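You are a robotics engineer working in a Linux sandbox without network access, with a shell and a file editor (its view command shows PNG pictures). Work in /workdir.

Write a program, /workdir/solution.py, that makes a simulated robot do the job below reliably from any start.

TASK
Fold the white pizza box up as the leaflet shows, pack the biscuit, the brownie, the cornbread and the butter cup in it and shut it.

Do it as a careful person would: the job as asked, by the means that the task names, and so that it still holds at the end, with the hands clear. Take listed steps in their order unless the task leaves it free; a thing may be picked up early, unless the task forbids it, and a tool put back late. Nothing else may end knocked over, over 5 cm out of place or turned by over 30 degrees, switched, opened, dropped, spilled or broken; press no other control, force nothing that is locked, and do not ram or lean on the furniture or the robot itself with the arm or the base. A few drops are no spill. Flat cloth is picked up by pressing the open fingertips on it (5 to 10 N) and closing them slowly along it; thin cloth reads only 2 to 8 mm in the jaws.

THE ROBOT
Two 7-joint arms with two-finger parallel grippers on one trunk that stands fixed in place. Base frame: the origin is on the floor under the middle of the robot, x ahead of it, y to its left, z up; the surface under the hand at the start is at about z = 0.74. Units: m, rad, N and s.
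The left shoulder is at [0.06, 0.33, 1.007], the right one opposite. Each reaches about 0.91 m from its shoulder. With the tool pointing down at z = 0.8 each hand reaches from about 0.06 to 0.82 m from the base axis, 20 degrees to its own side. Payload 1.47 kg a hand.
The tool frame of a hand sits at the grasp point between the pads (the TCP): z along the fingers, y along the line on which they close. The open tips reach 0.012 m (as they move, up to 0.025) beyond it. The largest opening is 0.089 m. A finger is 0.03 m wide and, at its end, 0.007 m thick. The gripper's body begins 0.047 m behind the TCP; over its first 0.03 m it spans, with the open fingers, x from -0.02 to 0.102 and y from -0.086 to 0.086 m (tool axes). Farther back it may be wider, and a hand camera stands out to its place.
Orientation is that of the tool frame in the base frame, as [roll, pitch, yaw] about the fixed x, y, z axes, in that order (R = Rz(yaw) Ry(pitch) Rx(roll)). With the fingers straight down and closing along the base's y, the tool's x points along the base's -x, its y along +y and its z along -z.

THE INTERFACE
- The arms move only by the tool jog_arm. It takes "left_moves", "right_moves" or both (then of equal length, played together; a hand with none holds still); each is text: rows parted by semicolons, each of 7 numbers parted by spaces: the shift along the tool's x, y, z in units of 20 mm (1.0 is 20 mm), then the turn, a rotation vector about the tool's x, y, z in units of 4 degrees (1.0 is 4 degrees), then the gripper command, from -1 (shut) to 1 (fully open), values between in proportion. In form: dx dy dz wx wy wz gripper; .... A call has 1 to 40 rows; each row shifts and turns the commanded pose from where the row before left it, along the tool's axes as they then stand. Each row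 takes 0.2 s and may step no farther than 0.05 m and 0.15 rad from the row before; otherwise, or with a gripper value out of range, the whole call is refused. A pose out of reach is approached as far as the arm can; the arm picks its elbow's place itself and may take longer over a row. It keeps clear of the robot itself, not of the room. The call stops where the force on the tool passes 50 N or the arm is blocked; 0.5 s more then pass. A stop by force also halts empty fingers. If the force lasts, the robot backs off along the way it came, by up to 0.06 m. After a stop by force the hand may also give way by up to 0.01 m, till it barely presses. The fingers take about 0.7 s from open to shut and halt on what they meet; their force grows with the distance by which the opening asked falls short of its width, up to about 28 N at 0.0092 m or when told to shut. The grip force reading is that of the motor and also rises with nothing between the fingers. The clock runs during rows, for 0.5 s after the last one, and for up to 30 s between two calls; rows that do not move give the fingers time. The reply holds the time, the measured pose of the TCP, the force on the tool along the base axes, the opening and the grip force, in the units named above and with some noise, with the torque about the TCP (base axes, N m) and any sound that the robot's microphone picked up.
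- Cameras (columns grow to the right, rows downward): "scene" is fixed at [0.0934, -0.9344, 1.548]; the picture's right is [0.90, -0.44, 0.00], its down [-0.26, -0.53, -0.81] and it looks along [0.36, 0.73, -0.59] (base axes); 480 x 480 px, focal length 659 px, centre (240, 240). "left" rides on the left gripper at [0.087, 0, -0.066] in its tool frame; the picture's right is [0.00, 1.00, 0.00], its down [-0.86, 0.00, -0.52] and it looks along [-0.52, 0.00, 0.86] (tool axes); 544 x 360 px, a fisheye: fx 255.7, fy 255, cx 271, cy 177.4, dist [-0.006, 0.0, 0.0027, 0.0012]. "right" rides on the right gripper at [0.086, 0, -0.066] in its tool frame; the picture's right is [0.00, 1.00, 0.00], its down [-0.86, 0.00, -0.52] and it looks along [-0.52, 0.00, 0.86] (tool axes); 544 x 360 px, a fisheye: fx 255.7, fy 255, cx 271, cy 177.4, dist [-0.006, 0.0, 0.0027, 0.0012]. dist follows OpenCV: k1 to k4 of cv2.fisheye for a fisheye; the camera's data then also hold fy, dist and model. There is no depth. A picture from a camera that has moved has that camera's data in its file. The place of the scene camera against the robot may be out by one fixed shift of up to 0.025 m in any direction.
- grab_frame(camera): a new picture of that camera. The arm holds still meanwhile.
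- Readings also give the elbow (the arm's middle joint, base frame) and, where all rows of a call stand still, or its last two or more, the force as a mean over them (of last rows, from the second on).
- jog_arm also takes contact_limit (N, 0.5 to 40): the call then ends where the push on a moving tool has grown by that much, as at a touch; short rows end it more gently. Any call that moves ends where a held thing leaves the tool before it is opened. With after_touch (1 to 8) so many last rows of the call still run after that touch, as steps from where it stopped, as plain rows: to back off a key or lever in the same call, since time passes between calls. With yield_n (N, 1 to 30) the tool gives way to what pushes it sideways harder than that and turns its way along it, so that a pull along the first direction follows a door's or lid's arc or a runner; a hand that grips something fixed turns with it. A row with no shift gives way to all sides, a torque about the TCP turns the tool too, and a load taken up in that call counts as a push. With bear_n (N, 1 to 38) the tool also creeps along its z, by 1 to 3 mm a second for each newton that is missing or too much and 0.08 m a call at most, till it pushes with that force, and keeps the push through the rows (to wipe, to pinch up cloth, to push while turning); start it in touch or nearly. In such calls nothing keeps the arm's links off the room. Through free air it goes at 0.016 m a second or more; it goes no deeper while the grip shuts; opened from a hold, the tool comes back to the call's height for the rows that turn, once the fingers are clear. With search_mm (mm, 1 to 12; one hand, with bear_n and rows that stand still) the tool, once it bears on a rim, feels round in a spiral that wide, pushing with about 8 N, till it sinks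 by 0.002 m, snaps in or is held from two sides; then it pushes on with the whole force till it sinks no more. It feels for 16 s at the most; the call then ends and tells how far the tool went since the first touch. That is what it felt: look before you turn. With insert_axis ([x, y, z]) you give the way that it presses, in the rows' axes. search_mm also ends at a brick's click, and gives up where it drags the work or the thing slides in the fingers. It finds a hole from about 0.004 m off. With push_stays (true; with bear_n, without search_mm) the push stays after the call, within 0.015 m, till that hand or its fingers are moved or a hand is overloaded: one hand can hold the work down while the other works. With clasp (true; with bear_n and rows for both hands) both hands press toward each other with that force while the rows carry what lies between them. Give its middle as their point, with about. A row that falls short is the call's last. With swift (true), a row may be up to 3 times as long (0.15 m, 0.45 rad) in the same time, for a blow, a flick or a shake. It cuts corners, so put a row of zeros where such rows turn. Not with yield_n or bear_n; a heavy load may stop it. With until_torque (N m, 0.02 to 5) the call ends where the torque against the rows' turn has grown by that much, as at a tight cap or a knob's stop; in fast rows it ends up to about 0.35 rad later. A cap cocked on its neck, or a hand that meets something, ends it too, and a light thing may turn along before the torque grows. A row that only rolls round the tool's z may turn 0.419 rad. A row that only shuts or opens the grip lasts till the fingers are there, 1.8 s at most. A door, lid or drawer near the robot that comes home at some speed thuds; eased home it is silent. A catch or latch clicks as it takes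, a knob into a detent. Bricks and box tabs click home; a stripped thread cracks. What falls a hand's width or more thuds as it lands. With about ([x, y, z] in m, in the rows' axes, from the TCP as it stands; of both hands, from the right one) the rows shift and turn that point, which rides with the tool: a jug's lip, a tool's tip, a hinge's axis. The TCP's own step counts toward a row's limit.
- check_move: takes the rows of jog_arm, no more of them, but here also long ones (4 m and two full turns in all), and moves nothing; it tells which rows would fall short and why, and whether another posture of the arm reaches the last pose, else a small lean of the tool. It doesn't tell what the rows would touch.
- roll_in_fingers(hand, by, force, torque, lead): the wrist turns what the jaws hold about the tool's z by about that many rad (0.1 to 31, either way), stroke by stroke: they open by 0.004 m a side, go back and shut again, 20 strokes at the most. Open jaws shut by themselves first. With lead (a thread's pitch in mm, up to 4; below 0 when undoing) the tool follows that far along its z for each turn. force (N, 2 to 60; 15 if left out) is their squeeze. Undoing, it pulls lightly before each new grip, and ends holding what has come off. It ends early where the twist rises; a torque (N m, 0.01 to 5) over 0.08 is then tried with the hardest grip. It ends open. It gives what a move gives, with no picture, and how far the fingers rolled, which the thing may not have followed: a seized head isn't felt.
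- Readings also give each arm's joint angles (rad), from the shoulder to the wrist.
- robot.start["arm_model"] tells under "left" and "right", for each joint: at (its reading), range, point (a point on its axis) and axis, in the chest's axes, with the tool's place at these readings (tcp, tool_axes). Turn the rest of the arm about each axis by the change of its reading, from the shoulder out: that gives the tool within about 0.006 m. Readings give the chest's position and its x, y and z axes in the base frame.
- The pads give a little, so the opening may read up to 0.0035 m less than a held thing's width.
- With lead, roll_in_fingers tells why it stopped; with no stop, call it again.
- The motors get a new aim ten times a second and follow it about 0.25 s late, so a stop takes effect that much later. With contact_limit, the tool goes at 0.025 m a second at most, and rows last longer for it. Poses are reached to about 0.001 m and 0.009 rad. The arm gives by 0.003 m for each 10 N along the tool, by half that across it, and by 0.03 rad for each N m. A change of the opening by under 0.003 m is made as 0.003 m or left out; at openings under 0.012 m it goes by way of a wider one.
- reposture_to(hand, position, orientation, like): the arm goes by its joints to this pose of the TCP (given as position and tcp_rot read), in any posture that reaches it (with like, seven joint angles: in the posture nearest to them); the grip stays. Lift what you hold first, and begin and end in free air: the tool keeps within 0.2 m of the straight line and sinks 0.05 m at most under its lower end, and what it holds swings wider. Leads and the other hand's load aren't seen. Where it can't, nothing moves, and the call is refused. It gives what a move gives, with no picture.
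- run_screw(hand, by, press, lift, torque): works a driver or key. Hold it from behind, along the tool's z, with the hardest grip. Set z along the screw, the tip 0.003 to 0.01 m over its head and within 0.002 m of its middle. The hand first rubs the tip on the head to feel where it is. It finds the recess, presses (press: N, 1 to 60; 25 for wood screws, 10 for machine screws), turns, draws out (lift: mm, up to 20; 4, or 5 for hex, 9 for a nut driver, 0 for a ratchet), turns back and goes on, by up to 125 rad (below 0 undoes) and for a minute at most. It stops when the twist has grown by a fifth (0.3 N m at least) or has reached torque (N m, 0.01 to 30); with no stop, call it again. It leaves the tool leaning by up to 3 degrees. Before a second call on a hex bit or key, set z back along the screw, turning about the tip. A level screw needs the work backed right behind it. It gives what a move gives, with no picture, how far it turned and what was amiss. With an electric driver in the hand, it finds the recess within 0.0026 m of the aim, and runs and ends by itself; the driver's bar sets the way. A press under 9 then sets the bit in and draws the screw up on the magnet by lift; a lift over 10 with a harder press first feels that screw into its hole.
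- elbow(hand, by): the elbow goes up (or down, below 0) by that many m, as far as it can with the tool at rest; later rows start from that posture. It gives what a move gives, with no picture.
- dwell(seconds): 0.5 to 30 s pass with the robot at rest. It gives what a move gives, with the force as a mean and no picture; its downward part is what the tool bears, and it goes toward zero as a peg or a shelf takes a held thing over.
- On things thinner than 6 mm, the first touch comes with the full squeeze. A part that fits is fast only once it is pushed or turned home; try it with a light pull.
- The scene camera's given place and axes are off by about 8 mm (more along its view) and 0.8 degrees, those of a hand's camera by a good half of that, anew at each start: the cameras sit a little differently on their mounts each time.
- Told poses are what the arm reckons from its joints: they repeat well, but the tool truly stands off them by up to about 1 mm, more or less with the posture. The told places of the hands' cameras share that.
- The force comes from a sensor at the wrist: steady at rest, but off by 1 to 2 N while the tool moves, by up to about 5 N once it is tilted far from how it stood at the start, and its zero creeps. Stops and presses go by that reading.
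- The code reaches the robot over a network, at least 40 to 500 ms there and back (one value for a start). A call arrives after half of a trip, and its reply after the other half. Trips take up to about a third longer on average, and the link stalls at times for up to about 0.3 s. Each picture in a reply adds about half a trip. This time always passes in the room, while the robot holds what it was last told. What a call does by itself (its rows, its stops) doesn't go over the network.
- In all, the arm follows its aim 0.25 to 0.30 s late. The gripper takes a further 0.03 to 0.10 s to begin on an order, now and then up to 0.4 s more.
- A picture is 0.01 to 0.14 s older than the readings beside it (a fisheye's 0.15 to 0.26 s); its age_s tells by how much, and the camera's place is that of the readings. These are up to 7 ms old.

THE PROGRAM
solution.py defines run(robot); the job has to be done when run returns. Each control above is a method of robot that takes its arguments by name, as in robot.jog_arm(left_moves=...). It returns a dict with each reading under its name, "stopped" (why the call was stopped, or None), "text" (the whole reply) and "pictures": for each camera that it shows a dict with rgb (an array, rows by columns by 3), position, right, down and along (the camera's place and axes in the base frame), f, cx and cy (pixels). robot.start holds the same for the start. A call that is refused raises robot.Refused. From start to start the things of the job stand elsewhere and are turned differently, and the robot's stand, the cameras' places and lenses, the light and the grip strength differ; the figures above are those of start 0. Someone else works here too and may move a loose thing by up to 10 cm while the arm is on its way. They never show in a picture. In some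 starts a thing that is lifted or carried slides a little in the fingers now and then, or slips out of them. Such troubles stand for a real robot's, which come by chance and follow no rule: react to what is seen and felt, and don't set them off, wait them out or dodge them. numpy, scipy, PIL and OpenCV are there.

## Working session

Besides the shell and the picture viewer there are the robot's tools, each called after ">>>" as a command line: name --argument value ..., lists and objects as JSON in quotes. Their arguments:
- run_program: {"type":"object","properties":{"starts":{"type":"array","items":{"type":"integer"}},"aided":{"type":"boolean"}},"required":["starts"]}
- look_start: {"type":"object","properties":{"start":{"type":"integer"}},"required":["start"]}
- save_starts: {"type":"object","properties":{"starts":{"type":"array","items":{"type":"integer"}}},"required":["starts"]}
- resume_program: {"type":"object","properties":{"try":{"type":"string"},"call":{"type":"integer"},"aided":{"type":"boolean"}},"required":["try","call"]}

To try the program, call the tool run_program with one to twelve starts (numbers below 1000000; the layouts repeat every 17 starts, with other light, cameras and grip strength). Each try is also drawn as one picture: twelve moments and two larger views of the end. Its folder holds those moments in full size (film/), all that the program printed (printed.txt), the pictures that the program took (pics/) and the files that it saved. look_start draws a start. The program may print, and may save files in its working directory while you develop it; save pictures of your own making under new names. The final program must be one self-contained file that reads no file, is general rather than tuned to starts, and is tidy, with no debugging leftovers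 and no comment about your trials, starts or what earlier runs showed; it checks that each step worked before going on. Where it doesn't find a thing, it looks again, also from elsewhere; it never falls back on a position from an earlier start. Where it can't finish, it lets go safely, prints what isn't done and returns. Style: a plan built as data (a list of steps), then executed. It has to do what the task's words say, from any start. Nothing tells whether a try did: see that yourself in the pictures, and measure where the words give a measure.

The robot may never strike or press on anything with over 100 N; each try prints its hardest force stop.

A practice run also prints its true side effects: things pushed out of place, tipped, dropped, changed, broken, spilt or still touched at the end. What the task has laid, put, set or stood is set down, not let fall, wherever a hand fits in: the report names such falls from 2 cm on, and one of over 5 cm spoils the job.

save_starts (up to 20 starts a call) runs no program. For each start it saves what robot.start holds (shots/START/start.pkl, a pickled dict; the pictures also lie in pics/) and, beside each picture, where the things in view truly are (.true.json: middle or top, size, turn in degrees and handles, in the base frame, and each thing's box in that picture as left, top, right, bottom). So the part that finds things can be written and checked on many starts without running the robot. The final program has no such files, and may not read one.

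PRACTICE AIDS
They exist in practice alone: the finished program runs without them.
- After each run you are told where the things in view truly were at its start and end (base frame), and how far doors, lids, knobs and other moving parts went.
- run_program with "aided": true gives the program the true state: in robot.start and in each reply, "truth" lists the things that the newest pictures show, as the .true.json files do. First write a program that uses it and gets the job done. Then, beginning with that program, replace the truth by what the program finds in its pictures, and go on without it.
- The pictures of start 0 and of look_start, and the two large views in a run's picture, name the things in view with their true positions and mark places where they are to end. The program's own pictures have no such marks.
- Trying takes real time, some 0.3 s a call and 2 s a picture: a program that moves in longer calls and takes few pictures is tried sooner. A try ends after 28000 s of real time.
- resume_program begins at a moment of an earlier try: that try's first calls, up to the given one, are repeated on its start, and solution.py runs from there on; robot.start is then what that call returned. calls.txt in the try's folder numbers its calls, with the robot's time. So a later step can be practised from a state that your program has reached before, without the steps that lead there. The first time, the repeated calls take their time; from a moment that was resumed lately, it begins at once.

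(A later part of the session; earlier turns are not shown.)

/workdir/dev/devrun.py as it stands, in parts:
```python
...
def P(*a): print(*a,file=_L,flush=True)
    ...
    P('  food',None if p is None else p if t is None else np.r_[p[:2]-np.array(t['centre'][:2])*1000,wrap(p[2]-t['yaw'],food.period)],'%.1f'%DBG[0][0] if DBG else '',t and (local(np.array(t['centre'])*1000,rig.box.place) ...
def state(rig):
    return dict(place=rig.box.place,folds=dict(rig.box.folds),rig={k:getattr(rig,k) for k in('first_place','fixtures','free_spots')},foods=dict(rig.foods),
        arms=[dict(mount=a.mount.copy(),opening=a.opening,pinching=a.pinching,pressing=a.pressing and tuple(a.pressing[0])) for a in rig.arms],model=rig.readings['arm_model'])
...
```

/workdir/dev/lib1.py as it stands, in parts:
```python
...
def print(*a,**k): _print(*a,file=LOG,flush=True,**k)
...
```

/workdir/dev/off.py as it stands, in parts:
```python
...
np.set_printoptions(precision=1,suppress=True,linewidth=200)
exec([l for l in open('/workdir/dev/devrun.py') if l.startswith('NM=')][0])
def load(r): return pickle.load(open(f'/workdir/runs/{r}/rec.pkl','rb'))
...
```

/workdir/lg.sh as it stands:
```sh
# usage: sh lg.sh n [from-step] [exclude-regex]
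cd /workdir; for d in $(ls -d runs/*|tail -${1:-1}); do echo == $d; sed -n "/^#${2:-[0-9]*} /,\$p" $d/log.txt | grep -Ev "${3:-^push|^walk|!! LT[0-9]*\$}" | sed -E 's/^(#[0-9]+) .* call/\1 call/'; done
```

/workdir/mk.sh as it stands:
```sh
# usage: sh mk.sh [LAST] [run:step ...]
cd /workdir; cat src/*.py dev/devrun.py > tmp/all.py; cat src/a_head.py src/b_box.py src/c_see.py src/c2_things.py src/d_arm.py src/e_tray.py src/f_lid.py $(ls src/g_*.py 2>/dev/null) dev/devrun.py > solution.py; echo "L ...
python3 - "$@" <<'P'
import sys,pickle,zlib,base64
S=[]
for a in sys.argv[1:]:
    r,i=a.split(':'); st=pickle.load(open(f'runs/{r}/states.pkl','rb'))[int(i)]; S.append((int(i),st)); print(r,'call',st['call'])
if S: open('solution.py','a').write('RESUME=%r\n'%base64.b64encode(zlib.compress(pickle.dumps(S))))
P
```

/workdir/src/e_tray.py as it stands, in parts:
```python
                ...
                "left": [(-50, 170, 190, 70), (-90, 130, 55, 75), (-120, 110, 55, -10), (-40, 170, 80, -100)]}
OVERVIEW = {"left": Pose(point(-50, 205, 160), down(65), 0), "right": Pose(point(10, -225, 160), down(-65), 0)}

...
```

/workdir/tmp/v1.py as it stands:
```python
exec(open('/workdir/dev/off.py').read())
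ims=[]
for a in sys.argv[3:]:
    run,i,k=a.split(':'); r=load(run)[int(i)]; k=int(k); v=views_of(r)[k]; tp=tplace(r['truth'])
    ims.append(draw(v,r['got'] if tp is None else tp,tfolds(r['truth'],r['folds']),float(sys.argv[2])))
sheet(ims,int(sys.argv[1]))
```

>>> run_program --starts '[1,2,11,12]' --aided true

```text
start 1: the program ran to its end; ended at 220 s after 93 calls; force stops 0; side effects: pie box is still touched; picture: runs/051_start1/film.png
truly, at the start (base frame, m): white pizza box middle [0.519, -0.238, 0.741], turned -167.0 degrees; biscuit middle [0.406, 0.048, 0.752], turned 104.0 degrees; white pizza box inside top [0.519, -0.24, 0.743], turned -167.0 degrees; brownie middle [0.486, 0.056, 0.751], turned -100.0 degrees; cornbread middle [0.65, 0.106, 0.752], turned 122.0 degrees; butter cup middle [0.727, -0.006, 0.75], turned -13.0 degrees; white pizza box right side middle [0.406, -0.263, 0.741], turned to 0.0 degrees (shut 90.0, open 0.0); white pizza box right front ear middle [0.379, -0.144, 0.741], turned to -0.0 degrees (shut 90.0, open 0.0); white pizza box front wall middle [0.492, -0.12, 0.741], turned to -0.0 degrees (shut 90.0, open 0.0); white pizza box wall top middle [0.486, -0.094, 0.741], turned to -0.0 degrees (shut 90.0, open 0.0); white pizza box inner wall middle [0.481, -0.067, 0.741], turned to 0.0 degrees (shut 90.0, open 0.0); white pizza box right back ear middle [0.432, -0.381, 0.741], turned to 0.0 degrees (shut 90.0, open 0.0); white pizza box back wall middle [0.545, -0.356, 0.741], turned to -0.0 degrees (shut 90.0, open 0.0); white pizza box left side middle [0.631, -0.213, 0.741], turned to 0.0 degrees (shut 90.0, open 0.0); white pizza box left front ear middle [0.605, -0.094, 0.741],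 turned to -0.0 degrees (shut 90.0, open 0.0); sausage slice middle [0.566, 0.395, 0.745], turned 60.0 degrees
truly, at the end (base frame, m): white pizza box middle [0.515, -0.239, 0.741], turned -169.0 degrees; white pizza box inside top [0.516, -0.241, 0.743], turned -169.0 degrees; brownie middle [0.486, 0.056, 0.751], turned -100.0 degrees; cornbread middle [0.65, 0.106, 0.752], turned 122.0 degrees; butter cup middle [0.727, -0.006, 0.75], turned -13.0 degrees; white pizza box right side middle [0.421, -0.257, 0.765], turned to 77.8 degrees (shut 90.0, open 0.0); white pizza box front wall middle [0.492, -0.12, 0.742], turned to 0.0 degrees (shut 90.0, open 0.0); white pizza box right front ear middle [0.397, -0.137, 0.765], turned to -0.9 degrees (shut 90.0, open 0.0); white pizza box wall top middle [0.487, -0.093, 0.742], turned to -0.0 degrees (shut 90.0, open 0.0); white pizza box left side middle [0.611, -0.22, 0.765], turned to 76.0 degrees (shut 90.0, open 0.0); white pizza box right back ear middle [0.464, -0.344, 0.771], turned to 89.4 degrees (shut 90.0, open 0.0); white pizza box inner wall middle [0.482, -0.067, 0.742], turned to -0.0 degrees (shut 90.0, open 0.0); white pizza box left front ear middle [0.588, -0.1, 0.765], turned to -1.4 degrees (shut 90.0, open 0.0); white pizza box back wall middle [0.538, -0.357, 0.741], turned to 0.0 degrees (shut 90.0, open 0.0); white pizza box left back ear middle [0.603, -0.319, 0.771], turned to 86.1 degrees (shut 90.0, open 0.0); white pizza box lid middle [0.561, -0.471, 0.741], turned to -0.0 degrees (shut 90.0, open 0.0)
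truly, parts that move: white pizza box right side turns from 90 (shut) to 0 (open) degrees: 0 at the start, 0 to 136.9 on the way, 77.8 at the end; white pizza box right front ear turns from 90 (shut) to 0 (open) degrees: -0 at the start, -5 to -0 on the way, -0.9 at the end; white pizza box front wall turns from 90 (shut) to 0 (open) degrees: -0 at the start, -0 to -0 on the way, 0 at the end; white pizza box wall top turns from 90 (shut) to 0 (open) degrees: -0 at the start, -0 to -0 on the way, -0 at the end; white pizza box inner wall turns from 90 (shut) to 0 (open) degrees: 0 at the start, 0 to 0 on the way, -0 at the end; white pizza box right back ear turns from 90 (shut) to 0 (open) degrees: 0 at the start, -5 to 158.1 on the way, 89.4 at the end; white pizza box back wall turns from 90 (shut) to 0 (open) degrees: -0 at the start, -0 to -0 on the way, 0 at the end; white pizza box left side turns from 90 (shut) to 0 (open) degrees: 0 at the start, 0 to 134.9 on the way, 76 at the end

start 2: the program ran to its end; ended at 224 s after 103 calls; force stops 0; side effects: pie box is still touched; picture: runs/051_start2/film.png
truly, at the start (base frame, m): white pizza box middle [0.638, -0.263, 0.741], turned 158.0 degrees; biscuit middle [0.587, 0.02, 0.752], turned -105.0 degrees; white pizza box inside top [0.638, -0.264, 0.743], turned 158.0 degrees; brownie middle [0.509, -0.076, 0.751], turned 92.0 degrees; cornbread middle [0.69, 0.026, 0.752], turned -103.0 degrees; butter cup middle [0.823, 0.029, 0.75], turned -9.0 degrees; white pizza box right back ear middle [0.487, -0.332, 0.741], turned to 0.0 degrees (shut 90.0, open 0.0); white pizza box right side middle [0.531, -0.22, 0.741], turned to 0.0 degrees (shut 90.0, open 0.0); white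 pizza box right lid wing middle [0.452, -0.447, 0.741], turned to 0.0 degrees (shut 90.0, open 0.0); white pizza box back wall middle [0.594, -0.375, 0.741], turned to -0.0 degrees (shut 90.0, open 0.0); white pizza box lid middle [0.551, -0.483, 0.741], turned to 0.0 degrees (shut 90.0, open 0.0); white pizza box right front ear middle [0.576, -0.107, 0.741], turned to -0.0 degrees (shut 90.0, open 0.0); white pizza box left back ear middle [0.702, -0.417, 0.741], turned to 0.0 degrees (shut 90.0, open 0.0); white pizza box lid flap middle [0.511, -0.586, 0.741], turned to 0.0 degrees (shut 90.0, open 0.0); white pizza box front wall middle [0.683, -0.151, 0.741], turned to -0.0 degrees (shut 90.0, open 0.0); white pizza box left lid wing middle [0.649, -0.525, 0.741], turned to 0.0 degrees (shut 90.0, open 0.0)
truly, at the end (base frame, m): white pizza box middle [0.57, -0.243, 0.741], turned 147.0 degrees; white pizza box inside top [0.569, -0.245, 0.743], turned 147.0 degrees; brownie middle [0.509, -0.076, 0.751], turned 92.0 degrees; cornbread middle [0.69, 0.026, 0.752], turned -103.0 degrees; butter cup middle [0.823, 0.029, 0.75], turned -9.0 degrees; white pizza box right side middle [0.488, -0.191, 0.765], turned to 75.9 degrees (shut 90.0, open 0.0); white pizza box front wall middle [0.635, -0.141, 0.742], turned to 0.0 degrees (shut 90.0, open 0.0); white pizza box right front ear middle [0.553, -0.087, 0.765], turned to -0.8 degrees (shut 90.0, open 0.0); white pizza box wall top middle [0.65, -0.118, 0.742], turned to -0.0 degrees (shut 90.0, open 0.0); white pizza box right back ear middle [0.46, -0.284, 0.771], turned to 89.7 degrees (shut 90.0, open 0.0); white pizza box left side middle [0.652, -0.296, 0.765], turned to 75.9 degrees (shut 90.0,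 open 0.0); white pizza box inner wall middle [0.664, -0.096, 0.742], turned to -0.0 degrees (shut 90.0, open 0.0); white pizza box left front ear middle [0.718, -0.193, 0.765], turned to -1.0 degrees (shut 90.0, open 0.0); white pizza box back wall middle [0.505, -0.345, 0.741], turned to 0.0 degrees (shut 90.0, open 0.0); white pizza box left back ear middle [0.579, -0.361, 0.771], turned to 87.1 degrees (shut 90.0, open 0.0); white pizza box lid middle [0.443, -0.442, 0.741], turned to -0.0 degrees (shut 90.0, open 0.0)
truly, parts that move: white pizza box right back ear turns from 90 (shut) to 0 (open) degrees: 0 at the start, -0.8 to 160 on the way, 89.7 at the end; white pizza box right side turns from 90 (shut) to 0 (open) degrees: 0 at the start, 0 to 134.6 on the way, 75.9 at the end; white pizza box right lid wing turns from 90 (shut) to 0 (open) degrees: 0 at the start, 0 to 0 on the way, 0 at the end; white pizza box back wall turns from 90 (shut) to 0 (open) degrees: -0 at the start, -0 to -0 on the way, 0 at the end; white pizza box lid turns from 90 (shut) to 0 (open) degrees: 0 at the start, 0 to 0 on the way, -0 at the end; white pizza box right front ear turns from 90 (shut) to 0 (open) degrees: -0 at the start, -0.8 to -0 on the way, -0.8 at the end; white pizza box left back ear turns from 90 (shut) to 0 (open) degrees: 0 at the start, -3.5 to 155.5 on the way, 87.1 at the end; white pizza box lid flap turns from 90 (shut) to 0 (open) degrees: 0 at the start, 0 to 0 on the way, 0 at the end

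start 11: the program ran to its end; ended at 217 s after 93 calls; force stops 0; side effects: pie box is still touched; picture: runs/051_start11/film.png
truly, at the start (base frame, m): white pizza box middle [0.547, -0.102, 0.741], turned 143.0 degrees; biscuit middle [0.612, 0.192, 0.752], turned -134.0 degrees; white pizza box inside top [0.546, -0.104, 0.743], turned 143.0 degrees; brownie middle [0.406, 0.199, 0.751], turned 51.0 degrees; cornbread middle [0.706, 0.193, 0.752], turned -120.0 degrees; butter cup middle [0.499, 0.2, 0.75], turned -22.0 degrees; white pizza box right back ear middle [0.383, -0.13, 0.741], turned to 0.0 degrees (shut 90.0, open 0.0); white pizza box right side middle [0.455, -0.033, 0.741], turned to 0.0 degrees (shut 90.0, open 0.0); white pizza box back wall middle [0.475, -0.199, 0.741], turned to -0.0 degrees (shut 90.0, open 0.0); white pizza box right lid wing middle [0.32, -0.232, 0.741], turned to 0.0 degrees (shut 90.0, open 0.0); white pizza box lid middle [0.406, -0.292, 0.741], turned to 0.0 degrees (shut 90.0, open 0.0); white pizza box right front ear middle [0.528, 0.065, 0.741], turned to -0.0 degrees (shut 90.0, open 0.0); white pizza box left back ear middle [0.568, -0.268, 0.741], turned to 0.0 degrees (shut 90.0, open 0.0); white pizza box front wall middle [0.619, -0.006, 0.741], turned to -0.0 degrees (shut 90.0, open 0.0); white pizza box left side middle [0.64, -0.172, 0.741], turned to 0.0 degrees (shut 90.0, open 0.0); white pizza box wall top middle [0.636, 0.016, 0.741], turned to -0.0 degrees (shut 90.0, open 0.0)
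truly, at the end (base frame, m): white pizza box middle [0.544, -0.102, 0.741], turned 142.0 degrees; white pizza box inside top [0.543, -0.104, 0.743], turned 142.0 degrees; brownie middle [0.406, 0.199, 0.751], turned 51.0 degrees; cornbread middle [0.706, 0.193, 0.752], turned -120.0 degrees; butter cup middle [0.499, 0.2, 0.75], turned -22.0 degrees; white pizza box right side middle [0.468, -0.043, 0.765], turned to 78.2 degrees (shut 90.0, open 0.0); white pizza box front wall middle [0.618, -0.007, 0.742], turned to 0.0 degrees (shut 90.0, open 0.0); white pizza box right front ear middle [0.543, 0.054, 0.765], turned to -0.8 degrees (shut 90.0, open 0.0); white pizza box wall top middle [0.635, 0.015, 0.742], turned to -0.0 degrees (shut 90.0, open 0.0); white pizza box right back ear middle [0.432, -0.133, 0.77], turned to 89.6 degrees (shut 90.0, open 0.0); white pizza box left side middle [0.622, -0.162, 0.765], turned to 75.7 degrees (shut 90.0, open 0.0); white pizza box inner wall middle [0.652, 0.036, 0.742], turned to -0.0 degrees (shut 90.0, open 0.0); white pizza box left front ear middle [0.697, -0.066, 0.765], turned to -1.2 degrees (shut 90.0, open 0.0); white pizza box back wall middle [0.47, -0.198, 0.741], turned to 0.0 degrees (shut 90.0, open 0.0); white pizza box left back ear middle [0.543, -0.22, 0.771], turned to 87.6 degrees (shut 90.0, open 0.0); white pizza box lid middle [0.4, -0.289, 0.741], turned to -0.0 degrees (shut 90.0, open 0.0)
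truly, parts that move: white pizza box right back ear turns from 90 (shut) to 0 (open) degrees: 0 at the start, -6.2 to 159.2 on the way, 89.6 at the end; white pizza box right side turns from 90 (shut) to 0 (open) degrees: 0 at the start, 0 to 137.5 on the way, 78.2 at the end; white pizza box back wall turns from 90 (shut) to 0 (open) degrees: -0 at the start, -0 to -0 on the way, 0 at the end; white pizza box right lid wing turns from 90 (shut) to 0 (open) degrees: 0 at the start, 0 to 0 on the way, 0 at the end; white pizza box lid turns from 90 (shut) to 0 (open) degrees: 0 at the start, 0 to 0 on the way, -0 at the end; white pizza box right front ear turns from 90 (shut) to 0 (open) degrees: -0 at the start, -6.2 to -0 on the way, -0.8 at the end; white pizza box left back ear turns from 90 (shut) to 0 (open) degrees: 0 at the start, -2.4 to 155.8 on the way, 87.6 at the end; white pizza box front wall turns from 90 (shut) to 0 (open) degrees: -0 at the start, -0 to -0 on the way, 0 at the end

start 12: the program ran to its end; ended at 251 s after 103 calls; force stops 0; side effects: pie box is still touched; picture: runs/051_start12/film.png
truly, at the start (base frame, m): white pizza box middle [0.442, -0.111, 0.741], turned 172.0 degrees; biscuit middle [0.334, 0.171, 0.752], turned 3.0 degrees; white pizza box inside top [0.442, -0.113, 0.743], turned 172.0 degrees; brownie middle [0.406, 0.145, 0.751], turned -83.0 degrees; cornbread middle [0.542, 0.133, 0.752], turned -110.0 degrees; butter cup middle [0.642, 0.151, 0.75], turned 132.0 degrees; white pizza box back wall middle [0.427, -0.231, 0.741], turned to -0.0 degrees (shut 90.0, open 0.0); white pizza box left side middle [0.557, -0.126, 0.741], turned to 0.0 degrees (shut 90.0, open 0.0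); white pizza box right side middle [0.328, -0.096, 0.741], turned to 0.0 degrees (shut 90.0, open 0.0); white pizza box left back ear middle [0.541, -0.246, 0.741], turned to 0.0 degrees (shut 90.0, open 0.0); white pizza box front wall middle [0.458, 0.008, 0.741], turned to -0.0 degrees (shut 90.0, open 0.0); white pizza box right back ear middle [0.312, -0.215, 0.741], turned to 0.0 degrees (shut 90.0, open 0.0); white pizza box wall top middle [0.462, 0.036, 0.741], turned to -0.0 degrees (shut 90.0, open 0.0); white pizza box left front ear middle [0.573, -0.005, 0.741], turned to -0.0 degrees (shut 90.0, open 0.0); white pizza box right front ear middle [0.344, 0.025, 0.741], turned to -0.0 degrees (shut 90.0, open 0.0); white pizza box inner wall middle [0.465, 0.062, 0.741], turned to 0.0 degrees (shut 90.0, open 0.0)
truly, at the end (base frame, m): white pizza box middle [0.451, -0.122, 0.741], turned -168.0 degrees; biscuit middle [0.334, 0.171, 0.752], turned 3.0 degrees; white pizza box inside top [0.451, -0.124, 0.743], turned -168.0 degrees; brownie middle [0.406, 0.145, 0.751], turned -83.0 degrees; cornbread middle [0.542, 0.133, 0.752], turned -110.0 degrees; butter cup middle [0.642, 0.151, 0.75], turned 132.0 degrees; white pizza box right side middle [0.357, -0.142, 0.765], turned to 78.3 degrees (shut 90.0, open 0.0); white pizza box front wall middle [0.426, -0.004, 0.742], turned to 0.0 degrees (shut 90.0, open 0.0); white pizza box right front ear middle [0.331, -0.022, 0.765], turned to -0.7 degrees (shut 90.0, open 0.0); white pizza box wall top middle [0.421, 0.023, 0.742], turned to -0.0 degrees (shut 90.0, open 0.0); white pizza box right back ear middle [0.402, -0.227, 0.77], turned to 89.9 degrees (shut 90.0, open 0.0); white pizza box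 left side middle [0.546, -0.102, 0.765], turned to 75.9 degrees (shut 90.0, open 0.0); white pizza box inner wall middle [0.415, 0.05, 0.742], turned to -0.0 degrees (shut 90.0, open 0.0); white pizza box left front ear middle [0.522, 0.018, 0.765], turned to -1.1 degrees (shut 90.0, open 0.0); white pizza box back wall middle [0.476, -0.24, 0.741], turned to 0.0 degrees (shut 90.0, open 0.0); white pizza box left back ear middle [0.54, -0.2, 0.771], turned to 86.7 degrees (shut 90.0, open 0.0)
truly, parts that move: white pizza box back wall turns from 90 (shut) to 0 (open) degrees: -0 at the start, -0.1 to -0 on the way, 0 at the end; white pizza box left side turns from 90 (shut) to 0 (open) degrees: 0 at the start, 0 to 136 on the way, 75.9 at the end; white pizza box right side turns from 90 (shut) to 0 (open) degrees: 0 at the start, 0 to 137.3 on the way, 78.3 at the end; white pizza box left back ear turns from 90 (shut) to 0 (open) degrees: 0 at the start, -3.2 to 153.9 on the way, 86.7 at the end; white pizza box front wall turns from 90 (shut) to 0 (open) degrees: -0 at the start, -0 to 0.2 on the way, 0 at the end; white pizza box right back ear turns from 90 (shut) to 0 (open) degrees: 0 at the start, -5.7 to 159.1 on the way, 89.9 at the end; white pizza box wall top turns from 90 (shut) to 0 (open) degrees: -0 at the start, -0 to -0 on the way, -0 at the end; white pizza box left front ear turns from 90 (shut) to 0 (open) degrees: -0 at the start, -3.2 to 0.2 on the way, -1.1 at the end
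```

```bash
cd /workdir && sh lg.sh 4 8; grep -h "^ loc" runs/051_start12/log.txt | head -14
```

```text
== runs/051_start1
== runs/051_start11
== runs/051_start12
== runs/051_start2
 loc 0.95 2154 e[0.5 0.3 -0.4]
 loc 0.87 207 e[0.4 0.2 -0.4]
 loc 0.85 171 e[1.2 0.2 -0.4]
 loc 0.78 161 ns~74 e[1.2 0.2 0.1] ns=80 nfe=-1 nbe=-1
 loc 0.82 170 e[0.5 -0.1 -0. ]
 loc 0.94 222 e[0.9 -0.4 0.4]
 loc 0.95 207 e[0.5 -0.2 0.5] ns=80
 loc 0.86 230 e[1.6 -0.6 0.2] fs=80 ffe=-1
 loc 0.85 210 e[1.3 0.2 0.3] fbe=87
 loc 0.83 195 nbe~39 e[1.5 -0.5 0.2] nbe=90
```

```bash
cd /workdir && grep -h -B1 EXC runs/051*/log.txt | cut -c1-100; python3 tmp/v1.py 3 1 051_start12:9:0 051_start12:8:0 051_start12:3:0
```

```text
 loc 0.87 206 ns~119 nbe~-1 e[-0.7 -0.1 -0. ] nbe=89
EXC Failed('the crease is bent by only -1 degrees') [('fold_ear', 1086), ('check_fold', 840)]
--
 loc 0.74 179 nbe~41 e[-0.3 -1.2 -0.3] nbe=90
EXC Failed('the crease is bent by only 41 degrees') [('fold_ear', 1086), ('check_fold', 840)]
--
 loc 0.83 195 nbe~39 e[1.5 -0.5 0.2] nbe=90
EXC Failed('the crease is bent by only 39 degrees') [('fold_ear', 1086), ('check_fold', 840)]
--
 loc 0.71 182 nbe~35 e[0.9 -0.8 -0.8] nbe=90
EXC Failed('the crease is bent by only 35 degrees') [('fold_ear', 1086), ('check_fold', 840)]
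```

View /workdir/tmp/a.png

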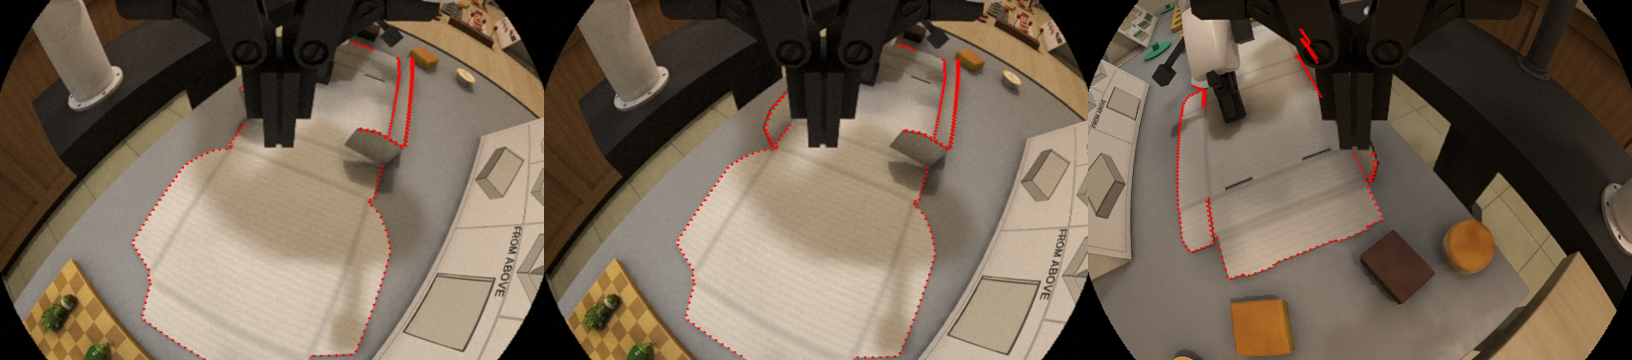

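```bash
cd /workdir && sed -i 's/point(-50, 205, 160), down(65)/point(-40, 190, 175), down(70, 22, 80)/; s/point(10, -225, 160), down(-65)/point(0, -200, 175), down(-70, 22, -80)/' src/e_tray.py; python3 - <<'P'
p='/workdir/dev/devrun.py'; s=open(p).read()
s=s.replace("def state(rig):","""_cf=check_fold
def check_fold(rig,arm,name,least):
    a=rig.box.folds[name]
    try: _cf(rig,arm,name,least)
    except Failed as e:
        if not SOFT: raise
        P('SOFT',e); rig.box.folds[name]=a
SOFT=True
def state(rig):""")
open(p,'w').write(s)
P
sh mk.sh 11; python3 dev/fake2.py "range(0,17)" | tail -n +18;  sh mk.sh 11 051_start1:5 051_start2:5 051_start11:5 051_start12:5; python3 -c "
import pickle
for n in (1,2,11,12): print(pickle.load(open(f'/workdir/runs/051_start{n}/states.pkl','rb'))[5]['time'])"
```

```text
time 378
survey:874  ikerr 907(#2) q7 177(#2)
fold_side:1014  wrist 637(#4)
fold_ear:1079  wrist 634(#2)
roll_front:1141 {'L.body/R.cam'} clear 6(#2)
051_start1 call 83
051_start2 call 93
051_start11 call 83
051_start12 call 93
198.3
205.1
195.1
227.8
```

```bash
cd /workdir && sh mk.sh 16
```

```text
(no output)
```

>>> run_program --starts '[1,2,11]' --aided true

```text
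start 1: the program ran to its end; ended at 516 s after 205 calls; force stops 0; side effects: pie box front is still touched; pie box inner is still touched; picture: runs/052_start1/film.png
truly, at the start (base frame, m): white pizza box middle [0.519, -0.238, 0.741], turned -167.0 degrees; biscuit middle [0.406, 0.048, 0.752], turned 104.0 degrees; white pizza box inside top [0.519, -0.24, 0.743], turned -167.0 degrees; brownie middle [0.486, 0.056, 0.751], turned -100.0 degrees; cornbread middle [0.65, 0.106, 0.752], turned 122.0 degrees; butter cup middle [0.727, -0.006, 0.75], turned -13.0 degrees; white pizza box right side middle [0.406, -0.263, 0.741], turned to 0.0 degrees (shut 90.0, open 0.0); white pizza box right front ear middle [0.379, -0.144, 0.741], turned to -0.0 degrees (shut 90.0, open 0.0); white pizza box front wall middle [0.492, -0.12, 0.741], turned to -0.0 degrees (shut 90.0, open 0.0); white pizza box wall top middle [0.486, -0.094, 0.741], turned to -0.0 degrees (shut 90.0, open 0.0); white pizza box inner wall middle [0.481, -0.067, 0.741], turned to 0.0 degrees (shut 90.0, open 0.0); white pizza box right back ear middle [0.432, -0.381, 0.741], turned to 0.0 degrees (shut 90.0, open 0.0); white pizza box back wall middle [0.545, -0.356, 0.741], turned to -0.0 degrees (shut 90.0, open 0.0); white pizza box left side middle [0.631, -0.213, 0.741], turned to 0.0 degrees (shut 90.0, open 0.0); white pizza box left front ear middle [0.605, -0.094, 0.741], turned to -0.0 degrees (shut 90.0, open 0.0); sausage slice middle [0.566, 0.395, 0.745], turned 60.0 degrees
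truly, at the end (base frame, m): white pizza box middle [0.496, -0.228, 0.742], turned 179.0 degrees; biscuit middle [0.406, 0.048, 0.752], turned 104.0 degrees; white pizza box inside top [0.496, -0.23, 0.743], turned 179.0 degrees; brownie middle [0.486, 0.056, 0.751], turned -100.0 degrees; cornbread middle [0.65, 0.106, 0.752], turned 122.0 degrees; butter cup middle [0.727, -0.006, 0.75], turned -13.0 degrees; white pizza box wall top middle [0.498, -0.135, 0.79], turned to 83.1 degrees (shut 90.0, open 0.0); white pizza box inner wall middle [0.498, -0.138, 0.767], turned to 97.4 degrees (shut 90.0, open 0.0); white pizza box front wall middle [0.498, -0.132, 0.766], turned to 89.6 degrees (shut 90.0, open 0.0); white pizza box left front ear middle [0.561, -0.136, 0.766], turned to 89.6 degrees (shut 90.0, open 0.0); white pizza box right side middle [0.404, -0.226, 0.766], turned to 89.9 degrees (shut 90.0, open 0.0); white pizza box left side middle [0.588, -0.23, 0.766], turned to 88.9 degrees (shut 90.0, open 0.0); white pizza box lid flap middle [0.489, -0.518, 0.888], turned to 56.9 degrees (shut 90.0, open 0.0); white pizza box right back ear middle [0.429, -0.32, 0.766], turned to 89.4 degrees (shut 90.0, open 0.0); white pizza box left back ear middle [0.559, -0.324, 0.766], turned to 87.7 degrees (shut 90.0, open 0.0); white pizza box back wall middle [0.493, -0.345, 0.755], turned to 34.0 degrees (shut 90.0, open 0.0)
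truly, parts that move: white pizza box right side turns from 90 (shut) to 0 (open) degrees: 0 at the start, 0 to 136.9 on the way, 89.9 at the end; white pizza box right front ear turns from 90 (shut) to 0 (open) degrees: -0 at the start, -4.9 to 116.3 on the way, 89.6 at the end; white pizza box front wall turns from 90 (shut) to 0 (open) degrees: -0 at the start, -0 to 90.7 on the way, 89.6 at the end; white pizza box wall top turns from 90 (shut) to 0 (open) degrees: -0 at the start, -0 to 97.9 on the way, 83.1 at the end; white pizza box inner wall turns from 90 (shut) to 0 (open) degrees: 0 at the start, 0 to 108.9 on the way, 97.4 at the end; white pizza box right back ear turns from 90 (shut) to 0 (open) degrees: 0 at the start, -4.9 to 156.8 on the way, 89.4 at the end; white pizza box back wall turns from 90 (shut) to 0 (open) degrees: -0 at the start, -0.1 to 34 on the way, 34 at the end; white pizza box left side turns from 90 (shut) to 0 (open) degrees: 0 at the start, 0 to 134.8 on the way, 88.9 at the end

start 2: the program ran to its end; ended at 246 s after 112 calls; force stops 0; side effects: pie box is still touched; pie box left front ear is still touched; picture: runs/052_start2/film.png
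truly, at the start (base frame, m): white pizza box middle [0.638, -0.263, 0.741], turned 158.0 degrees; biscuit middle [0.587, 0.02, 0.752], turned -105.0 degrees; white pizza box inside top [0.638, -0.264, 0.743], turned 158.0 degrees; brownie middle [0.509, -0.076, 0.751], turned 92.0 degrees; cornbread middle [0.69, 0.026, 0.752], turned -103.0 degrees; butter cup middle [0.823, 0.029, 0.75], turned -9.0 degrees; white pizza box right back ear middle [0.487, -0.332, 0.741], turned to 0.0 degrees (shut 90.0, open 0.0); white pizza box right side middle [0.531, -0.22, 0.741], turned to 0.0 degrees (shut 90.0, open 0.0); white pizza box right lid wing middle [0.452, -0.447, 0.741], turned to 0.0 degrees (shut 90.0, open 0.0); white pizza box back wall middle [0.594, -0.375, 0.741], turned to -0.0 degrees (shut 90.0, open 0.0); white pizza box lid middle [0.551, -0.483, 0.741], turned to 0.0 degrees (shut 90.0, open 0.0); white pizza box right front ear middle [0.576, -0.107, 0.741], turned to -0.0 degrees (shut 90.0, open 0.0); white pizza box left back ear middle [0.702, -0.417, 0.741], turned to 0.0 degrees (shut 90.0, open 0.0); white pizza box lid flap middle [0.511, -0.586, 0.741], turned to 0.0 degrees (shut 90.0, open 0.0); white pizza box front wall middle [0.683, -0.151, 0.741], turned to -0.0 degrees (shut 90.0, open 0.0); white pizza box left lid wing middle [0.649, -0.525, 0.741], turned to 0.0 degrees (shut 90.0, open 0.0)
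truly, at the end (base frame, m): white pizza box middle [0.579, -0.233, 0.741], turned 151.0 degrees; biscuit middle [0.587, 0.02, 0.752], turned -105.0 degrees; white pizza box inside top [0.578, -0.234, 0.743], turned 151.0 degrees; brownie middle [0.509, -0.076, 0.751], turned 92.0 degrees; cornbread middle [0.69, 0.026, 0.752], turned -103.0 degrees; butter cup middle [0.823, 0.029, 0.75], turned -9.0 degrees; white pizza box left front ear middle [0.725, -0.173, 0.764], turned to 1.1 degrees (shut 90.0, open 0.0); white pizza box back wall middle [0.521, -0.338, 0.742], turned to 0.0 degrees (shut 90.0, open 0.0); white pizza box right back ear middle [0.473, -0.28, 0.771], turned to 89.8 degrees (shut 90.0, open 0.0); white pizza box left back ear middle [0.598, -0.351, 0.773], turned to 87.0 degrees (shut 90.0, open 0.0); white pizza box right side middle [0.495, -0.186, 0.765], turned to 77.8 degrees (shut 90.0, open 0.0); white pizza box left side middle [0.666, -0.281, 0.764], turned to 71.6 degrees (shut 90.0, open 0.0); white pizza box front wall middle [0.638, -0.127, 0.742], turned to 0.0 degrees (shut 90.0, open 0.0); white pizza box wall top middle [0.651, -0.103, 0.742], turned to -0.0 degrees (shut 90.0, open 0.0); white pizza box inner wall middle [0.664, -0.079, 0.742], turned to -0.0 degrees (shut 90.0, open 0.0); white pizza box right front ear middle [0.553, -0.079, 0.765], turned to -1.0 degrees (shut 90.0, open 0.0)
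truly, parts that move: white pizza box right back ear turns from 90 (shut) to 0 (open) degrees: 0 at the start, -3.2 to 160.5 on the way, 89.8 at the end; white pizza box right side turns from 90 (shut) to 0 (open) degrees: 0 at the start, 0 to 136.1 on the way, 77.8 at the end; white pizza box right lid wing turns from 90 (shut) to 0 (open) degrees: 0 at the start, 0 to 0 on the way, 0 at the end; white pizza box back wall turns from 90 (shut) to 0 (open) degrees: -0 at the start, -0 to -0 on the way, 0 at the end; white pizza box lid turns from 90 (shut) to 0 (open) degrees: 0 at the start, 0 to 0 on the way, -0 at the end; white pizza box right front ear turns from 90 (shut) to 0 (open) degrees: -0 at the start, -3.3 to -0 on the way, -1 at the end; white pizza box left back ear turns from 90 (shut) to 0 (open) degrees: 0 at the start, -1.4 to 153.3 on the way, 87 at the end; white pizza box lid flap turns from 90 (shut) to 0 (open) degrees: 0 at the start, 0 to 0 on the way, 0 at the end

start 11: the program ran to its end; ended at 241 s after 102 calls; force stops 0; side effects: pie box is still touched; pie box left front ear is still touched; picture: runs/052_start11/film.png
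truly, at the start (base frame, m): white pizza box middle [0.547, -0.102, 0.741], turned 143.0 degrees; biscuit middle [0.612, 0.192, 0.752], turned -134.0 degrees; white pizza box inside top [0.546, -0.104, 0.743], turned 143.0 degrees; brownie middle [0.406, 0.199, 0.751], turned 51.0 degrees; cornbread middle [0.706, 0.193, 0.752], turned -120.0 degrees; butter cup middle [0.499, 0.2, 0.75], turned -22.0 degrees; white pizza box right back ear middle [0.383, -0.13, 0.741], turned to 0.0 degrees (shut 90.0, open 0.0); white pizza box right side middle [0.455, -0.033, 0.741], turned to 0.0 degrees (shut 90.0, open 0.0); white pizza box back wall middle [0.475, -0.199, 0.741], turned to -0.0 degrees (shut 90.0, open 0.0); white pizza box right lid wing middle [0.32, -0.232, 0.741], turned to 0.0 degrees (shut 90.0, open 0.0); white pizza box lid middle [0.406, -0.292, 0.741], turned to 0.0 degrees (shut 90.0, open 0.0); white pizza box right front ear middle [0.528, 0.065, 0.741], turned to -0.0 degrees (shut 90.0, open 0.0); white pizza box left back ear middle [0.568, -0.268, 0.741], turned to 0.0 degrees (shut 90.0, open 0.0); white pizza box front wall middle [0.619, -0.006, 0.741], turned to -0.0 degrees (shut 90.0, open 0.0); white pizza box left side middle [0.64, -0.172, 0.741], turned to 0.0 degrees (shut 90.0, open 0.0); white pizza box wall top middle [0.636, 0.016, 0.741], turned to -0.0 degrees (shut 90.0, open 0.0)
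truly, at the end (base frame, m): white pizza box middle [0.544, -0.102, 0.741], turned 142.0 degrees; biscuit middle [0.612, 0.192, 0.752], turned -134.0 degrees; white pizza box inside top [0.543, -0.104, 0.743], turned 142.0 degrees; brownie middle [0.406, 0.199, 0.751], turned 51.0 degrees; cornbread middle [0.706, 0.193, 0.752], turned -120.0 degrees; butter cup middle [0.499, 0.2, 0.75], turned -22.0 degrees; white pizza box left front ear middle [0.694, -0.064, 0.765], turned to 4.7 degrees (shut 90.0, open 0.0); white pizza box back wall middle [0.471, -0.198, 0.741], turned to 0.0 degrees (shut 90.0, open 0.0); white pizza box right back ear middle [0.431, -0.134, 0.771], turned to 88.6 degrees (shut 90.0, open 0.0); white pizza box left back ear middle [0.544, -0.22, 0.772], turned to 88.6 degrees (shut 90.0, open 0.0); white pizza box right side middle [0.467, -0.043, 0.765], turned to 77.2 degrees (shut 90.0, open 0.0); white pizza box left side middle [0.622, -0.162, 0.765], turned to 75.1 degrees (shut 90.0, open 0.0); leaflet middle [0.844, -0.103, 0.873], turned -92.0 degrees; white pizza box front wall middle [0.618, -0.007, 0.742], turned to 0.0 degrees (shut 90.0, open 0.0); white pizza box wall top middle [0.634, 0.015, 0.742], turned to -0.0 degrees (shut 90.0, open 0.0); white pizza box inner wall middle [0.651, 0.036, 0.742], turned to -0.0 degrees (shut 90.0, open 0.0)
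truly, parts that move: white pizza box right back ear turns from 90 (shut) to 0 (open) degrees: 0 at the start, -3.2 to 157 on the way, 88.6 at the end; white pizza box right side turns from 90 (shut) to 0 (open) degrees: 0 at the start, 0 to 136 on the way, 77.2 at the end; white pizza box back wall turns from 90 (shut) to 0 (open) degrees: -0 at the start, -0 to -0 on the way, 0 at the end; white pizza box right lid wing turns from 90 (shut) to 0 (open) degrees: 0 at the start, 0 to 0 on the way, 0 at the end; white pizza box lid turns from 90 (shut) to 0 (open) degrees: 0 at the start, 0 to 0 on the way, -0 at the end; white pizza box right front ear turns from 90 (shut) to 0 (open) degrees: -0 at the start, -3.2 to -0 on the way, -1.1 at the end; white pizza box left back ear turns from 90 (shut) to 0 (open) degrees: 0 at the start, -2.4 to 157.4 on the way, 88.6 at the end; white pizza box front wall turns from 90 (shut) to 0 (open) degrees: -0 at the start, -0 to -0 on the way, 0 at the end
```

```bash
cd /workdir && sh lg.sh 3 8; grep -h "SOFT" runs/052*/log.txt
```

```text
== runs/052_start1
#8 call 111 t=273
up L[-49.6 106.4 82.5] F[0.7 1.9 -0.7] e[-1.3 -1.1 0.4] nfe=89 ffe=89 fw=88 wt=6 iw=6
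 loc 0.59 135 ns~110 nfe~62 e[-2.2 -0.1 0.5] nfe=72 ffe=70 fw=48 wt=1 iw=1
#9 call 128 t=319
 loc 0.67 168 ns~110 nfe~62 e[-2.4 0.2 0.6]
 loc 0.72 174 nfe~56 e[1.3 -0. -0.5] ns=90 nfe=86 fw=44
level ease 0 L[11.1 64.2 52.7] F[1.2 1.5 6.7] e[1.8 -3.2 -1.5] fs=88 nfe=90 ffe=108 fw=91 wt=82 iw=10
b L[9.7 77.8 27.5] F[-0.1 0.7 4.8] e[1.3 -0. -0.5] fs=90 ffe=90 wt=98 iw=18
down L[10.3 75.5 9.5] F[-0.4 1.9 4.7] e[0.4 0.2 0.5] iw=30
shut 9.2 L[10.6 93.9 5.2] F[0.3 0.7 2.3] e[1.5 1. 0.5] fs=88 wt=71 iw=109
#10 call 149 t=370
   !! heard: click, click
seat L[9.4 92.3 52.4] F[2.4 -4.2 14.8] e[0.5 1.1 0.5] wt=82 iw=97
#11 call 153 t=378
shift [-20. 10. -12.] cost 4 was 133 e[1.3 -0. 0.5]
shifted R[-90.3 -34.3 15.1] F[1.2 -0.1 1.3] e[1.3 0.3 0.5]
#12 call 156 t=384
 loc 0.82 192 wt~72 e[2. -2.7 0.3]
under R[-110.7 -259.4 66.2] F[2.5 0.2 2.9] e[1.9 2.3 0.3]
pinched R[-111. -243.5 130.7] F[1.5 -2. 2.9] e[1.9 0.3 0.3] lid=8
led R[-109.1 -68.1 195.6] F[-2.2 -1.3 -0.9] e[2.9 0.3 0.3]
#13 call 173 t=433
twisted 3.2 R[-81.2 -180.9 180.9] F[0.4 0.3 -0.3] e[1. -1.7 0.3] lid=3 nw=100
#14 call 178 t=447
 loc 0.64 204 wt~96 e[-3. -0.2 0.8]
twisted 3.2 R[82.7 -245.4 133.1] F[3.7 -1.6 5.6] e[-3. -0.2 0.8] fwg=99 fl=-3
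#15 call 189 t=477
 loc 0.62 195 wt~98 e[-1.6 0.4 0.6] fl=-1
bent 3.2 R[-19.9 -282.4 135.4] F[-2.1 -1.4 -0.8] e[-1.6 0.4 0.6] lid=0 nw=57 fl=99
 loc 0.65 236 fbe~98 nbe~99 fw~78 wt~108 e[-2.9 9.4 0.5] fl=57
END e[-2.9 9.4 0.5]
last e[-2.9 9.4 0.5] bw=34 fwg=57
== runs/052_start11
== runs/052_start2
SOFT the crease is bent by only -2 degrees
SOFT the crease is bent by only 40 degrees
SOFT the crease is bent by only 29 degrees
```

```bash
cd /workdir && grep -c "^ loc" runs/052_start1/log.txt; grep -B1 -h SOFT runs/052*/log.txt | grep loc; python3 tmp/v1.py 3 1.1 052_start1:3:0 052_start1:8:0 052_start1:11:0 052_start1:13:0 052_start1:16:0 052_start1:19:0
```

```text
20
 loc 0.79 208 ns~118 nbe~-2 e[-0.8 -0.8 0.1] nbe=90
 loc 0.71 190 nbe~40 e[-0.2 -1.7 -0.4] nbe=89
 loc 0.56 145 nbe~29 e[0.1 -2.3 -0.3] nbe=90
```

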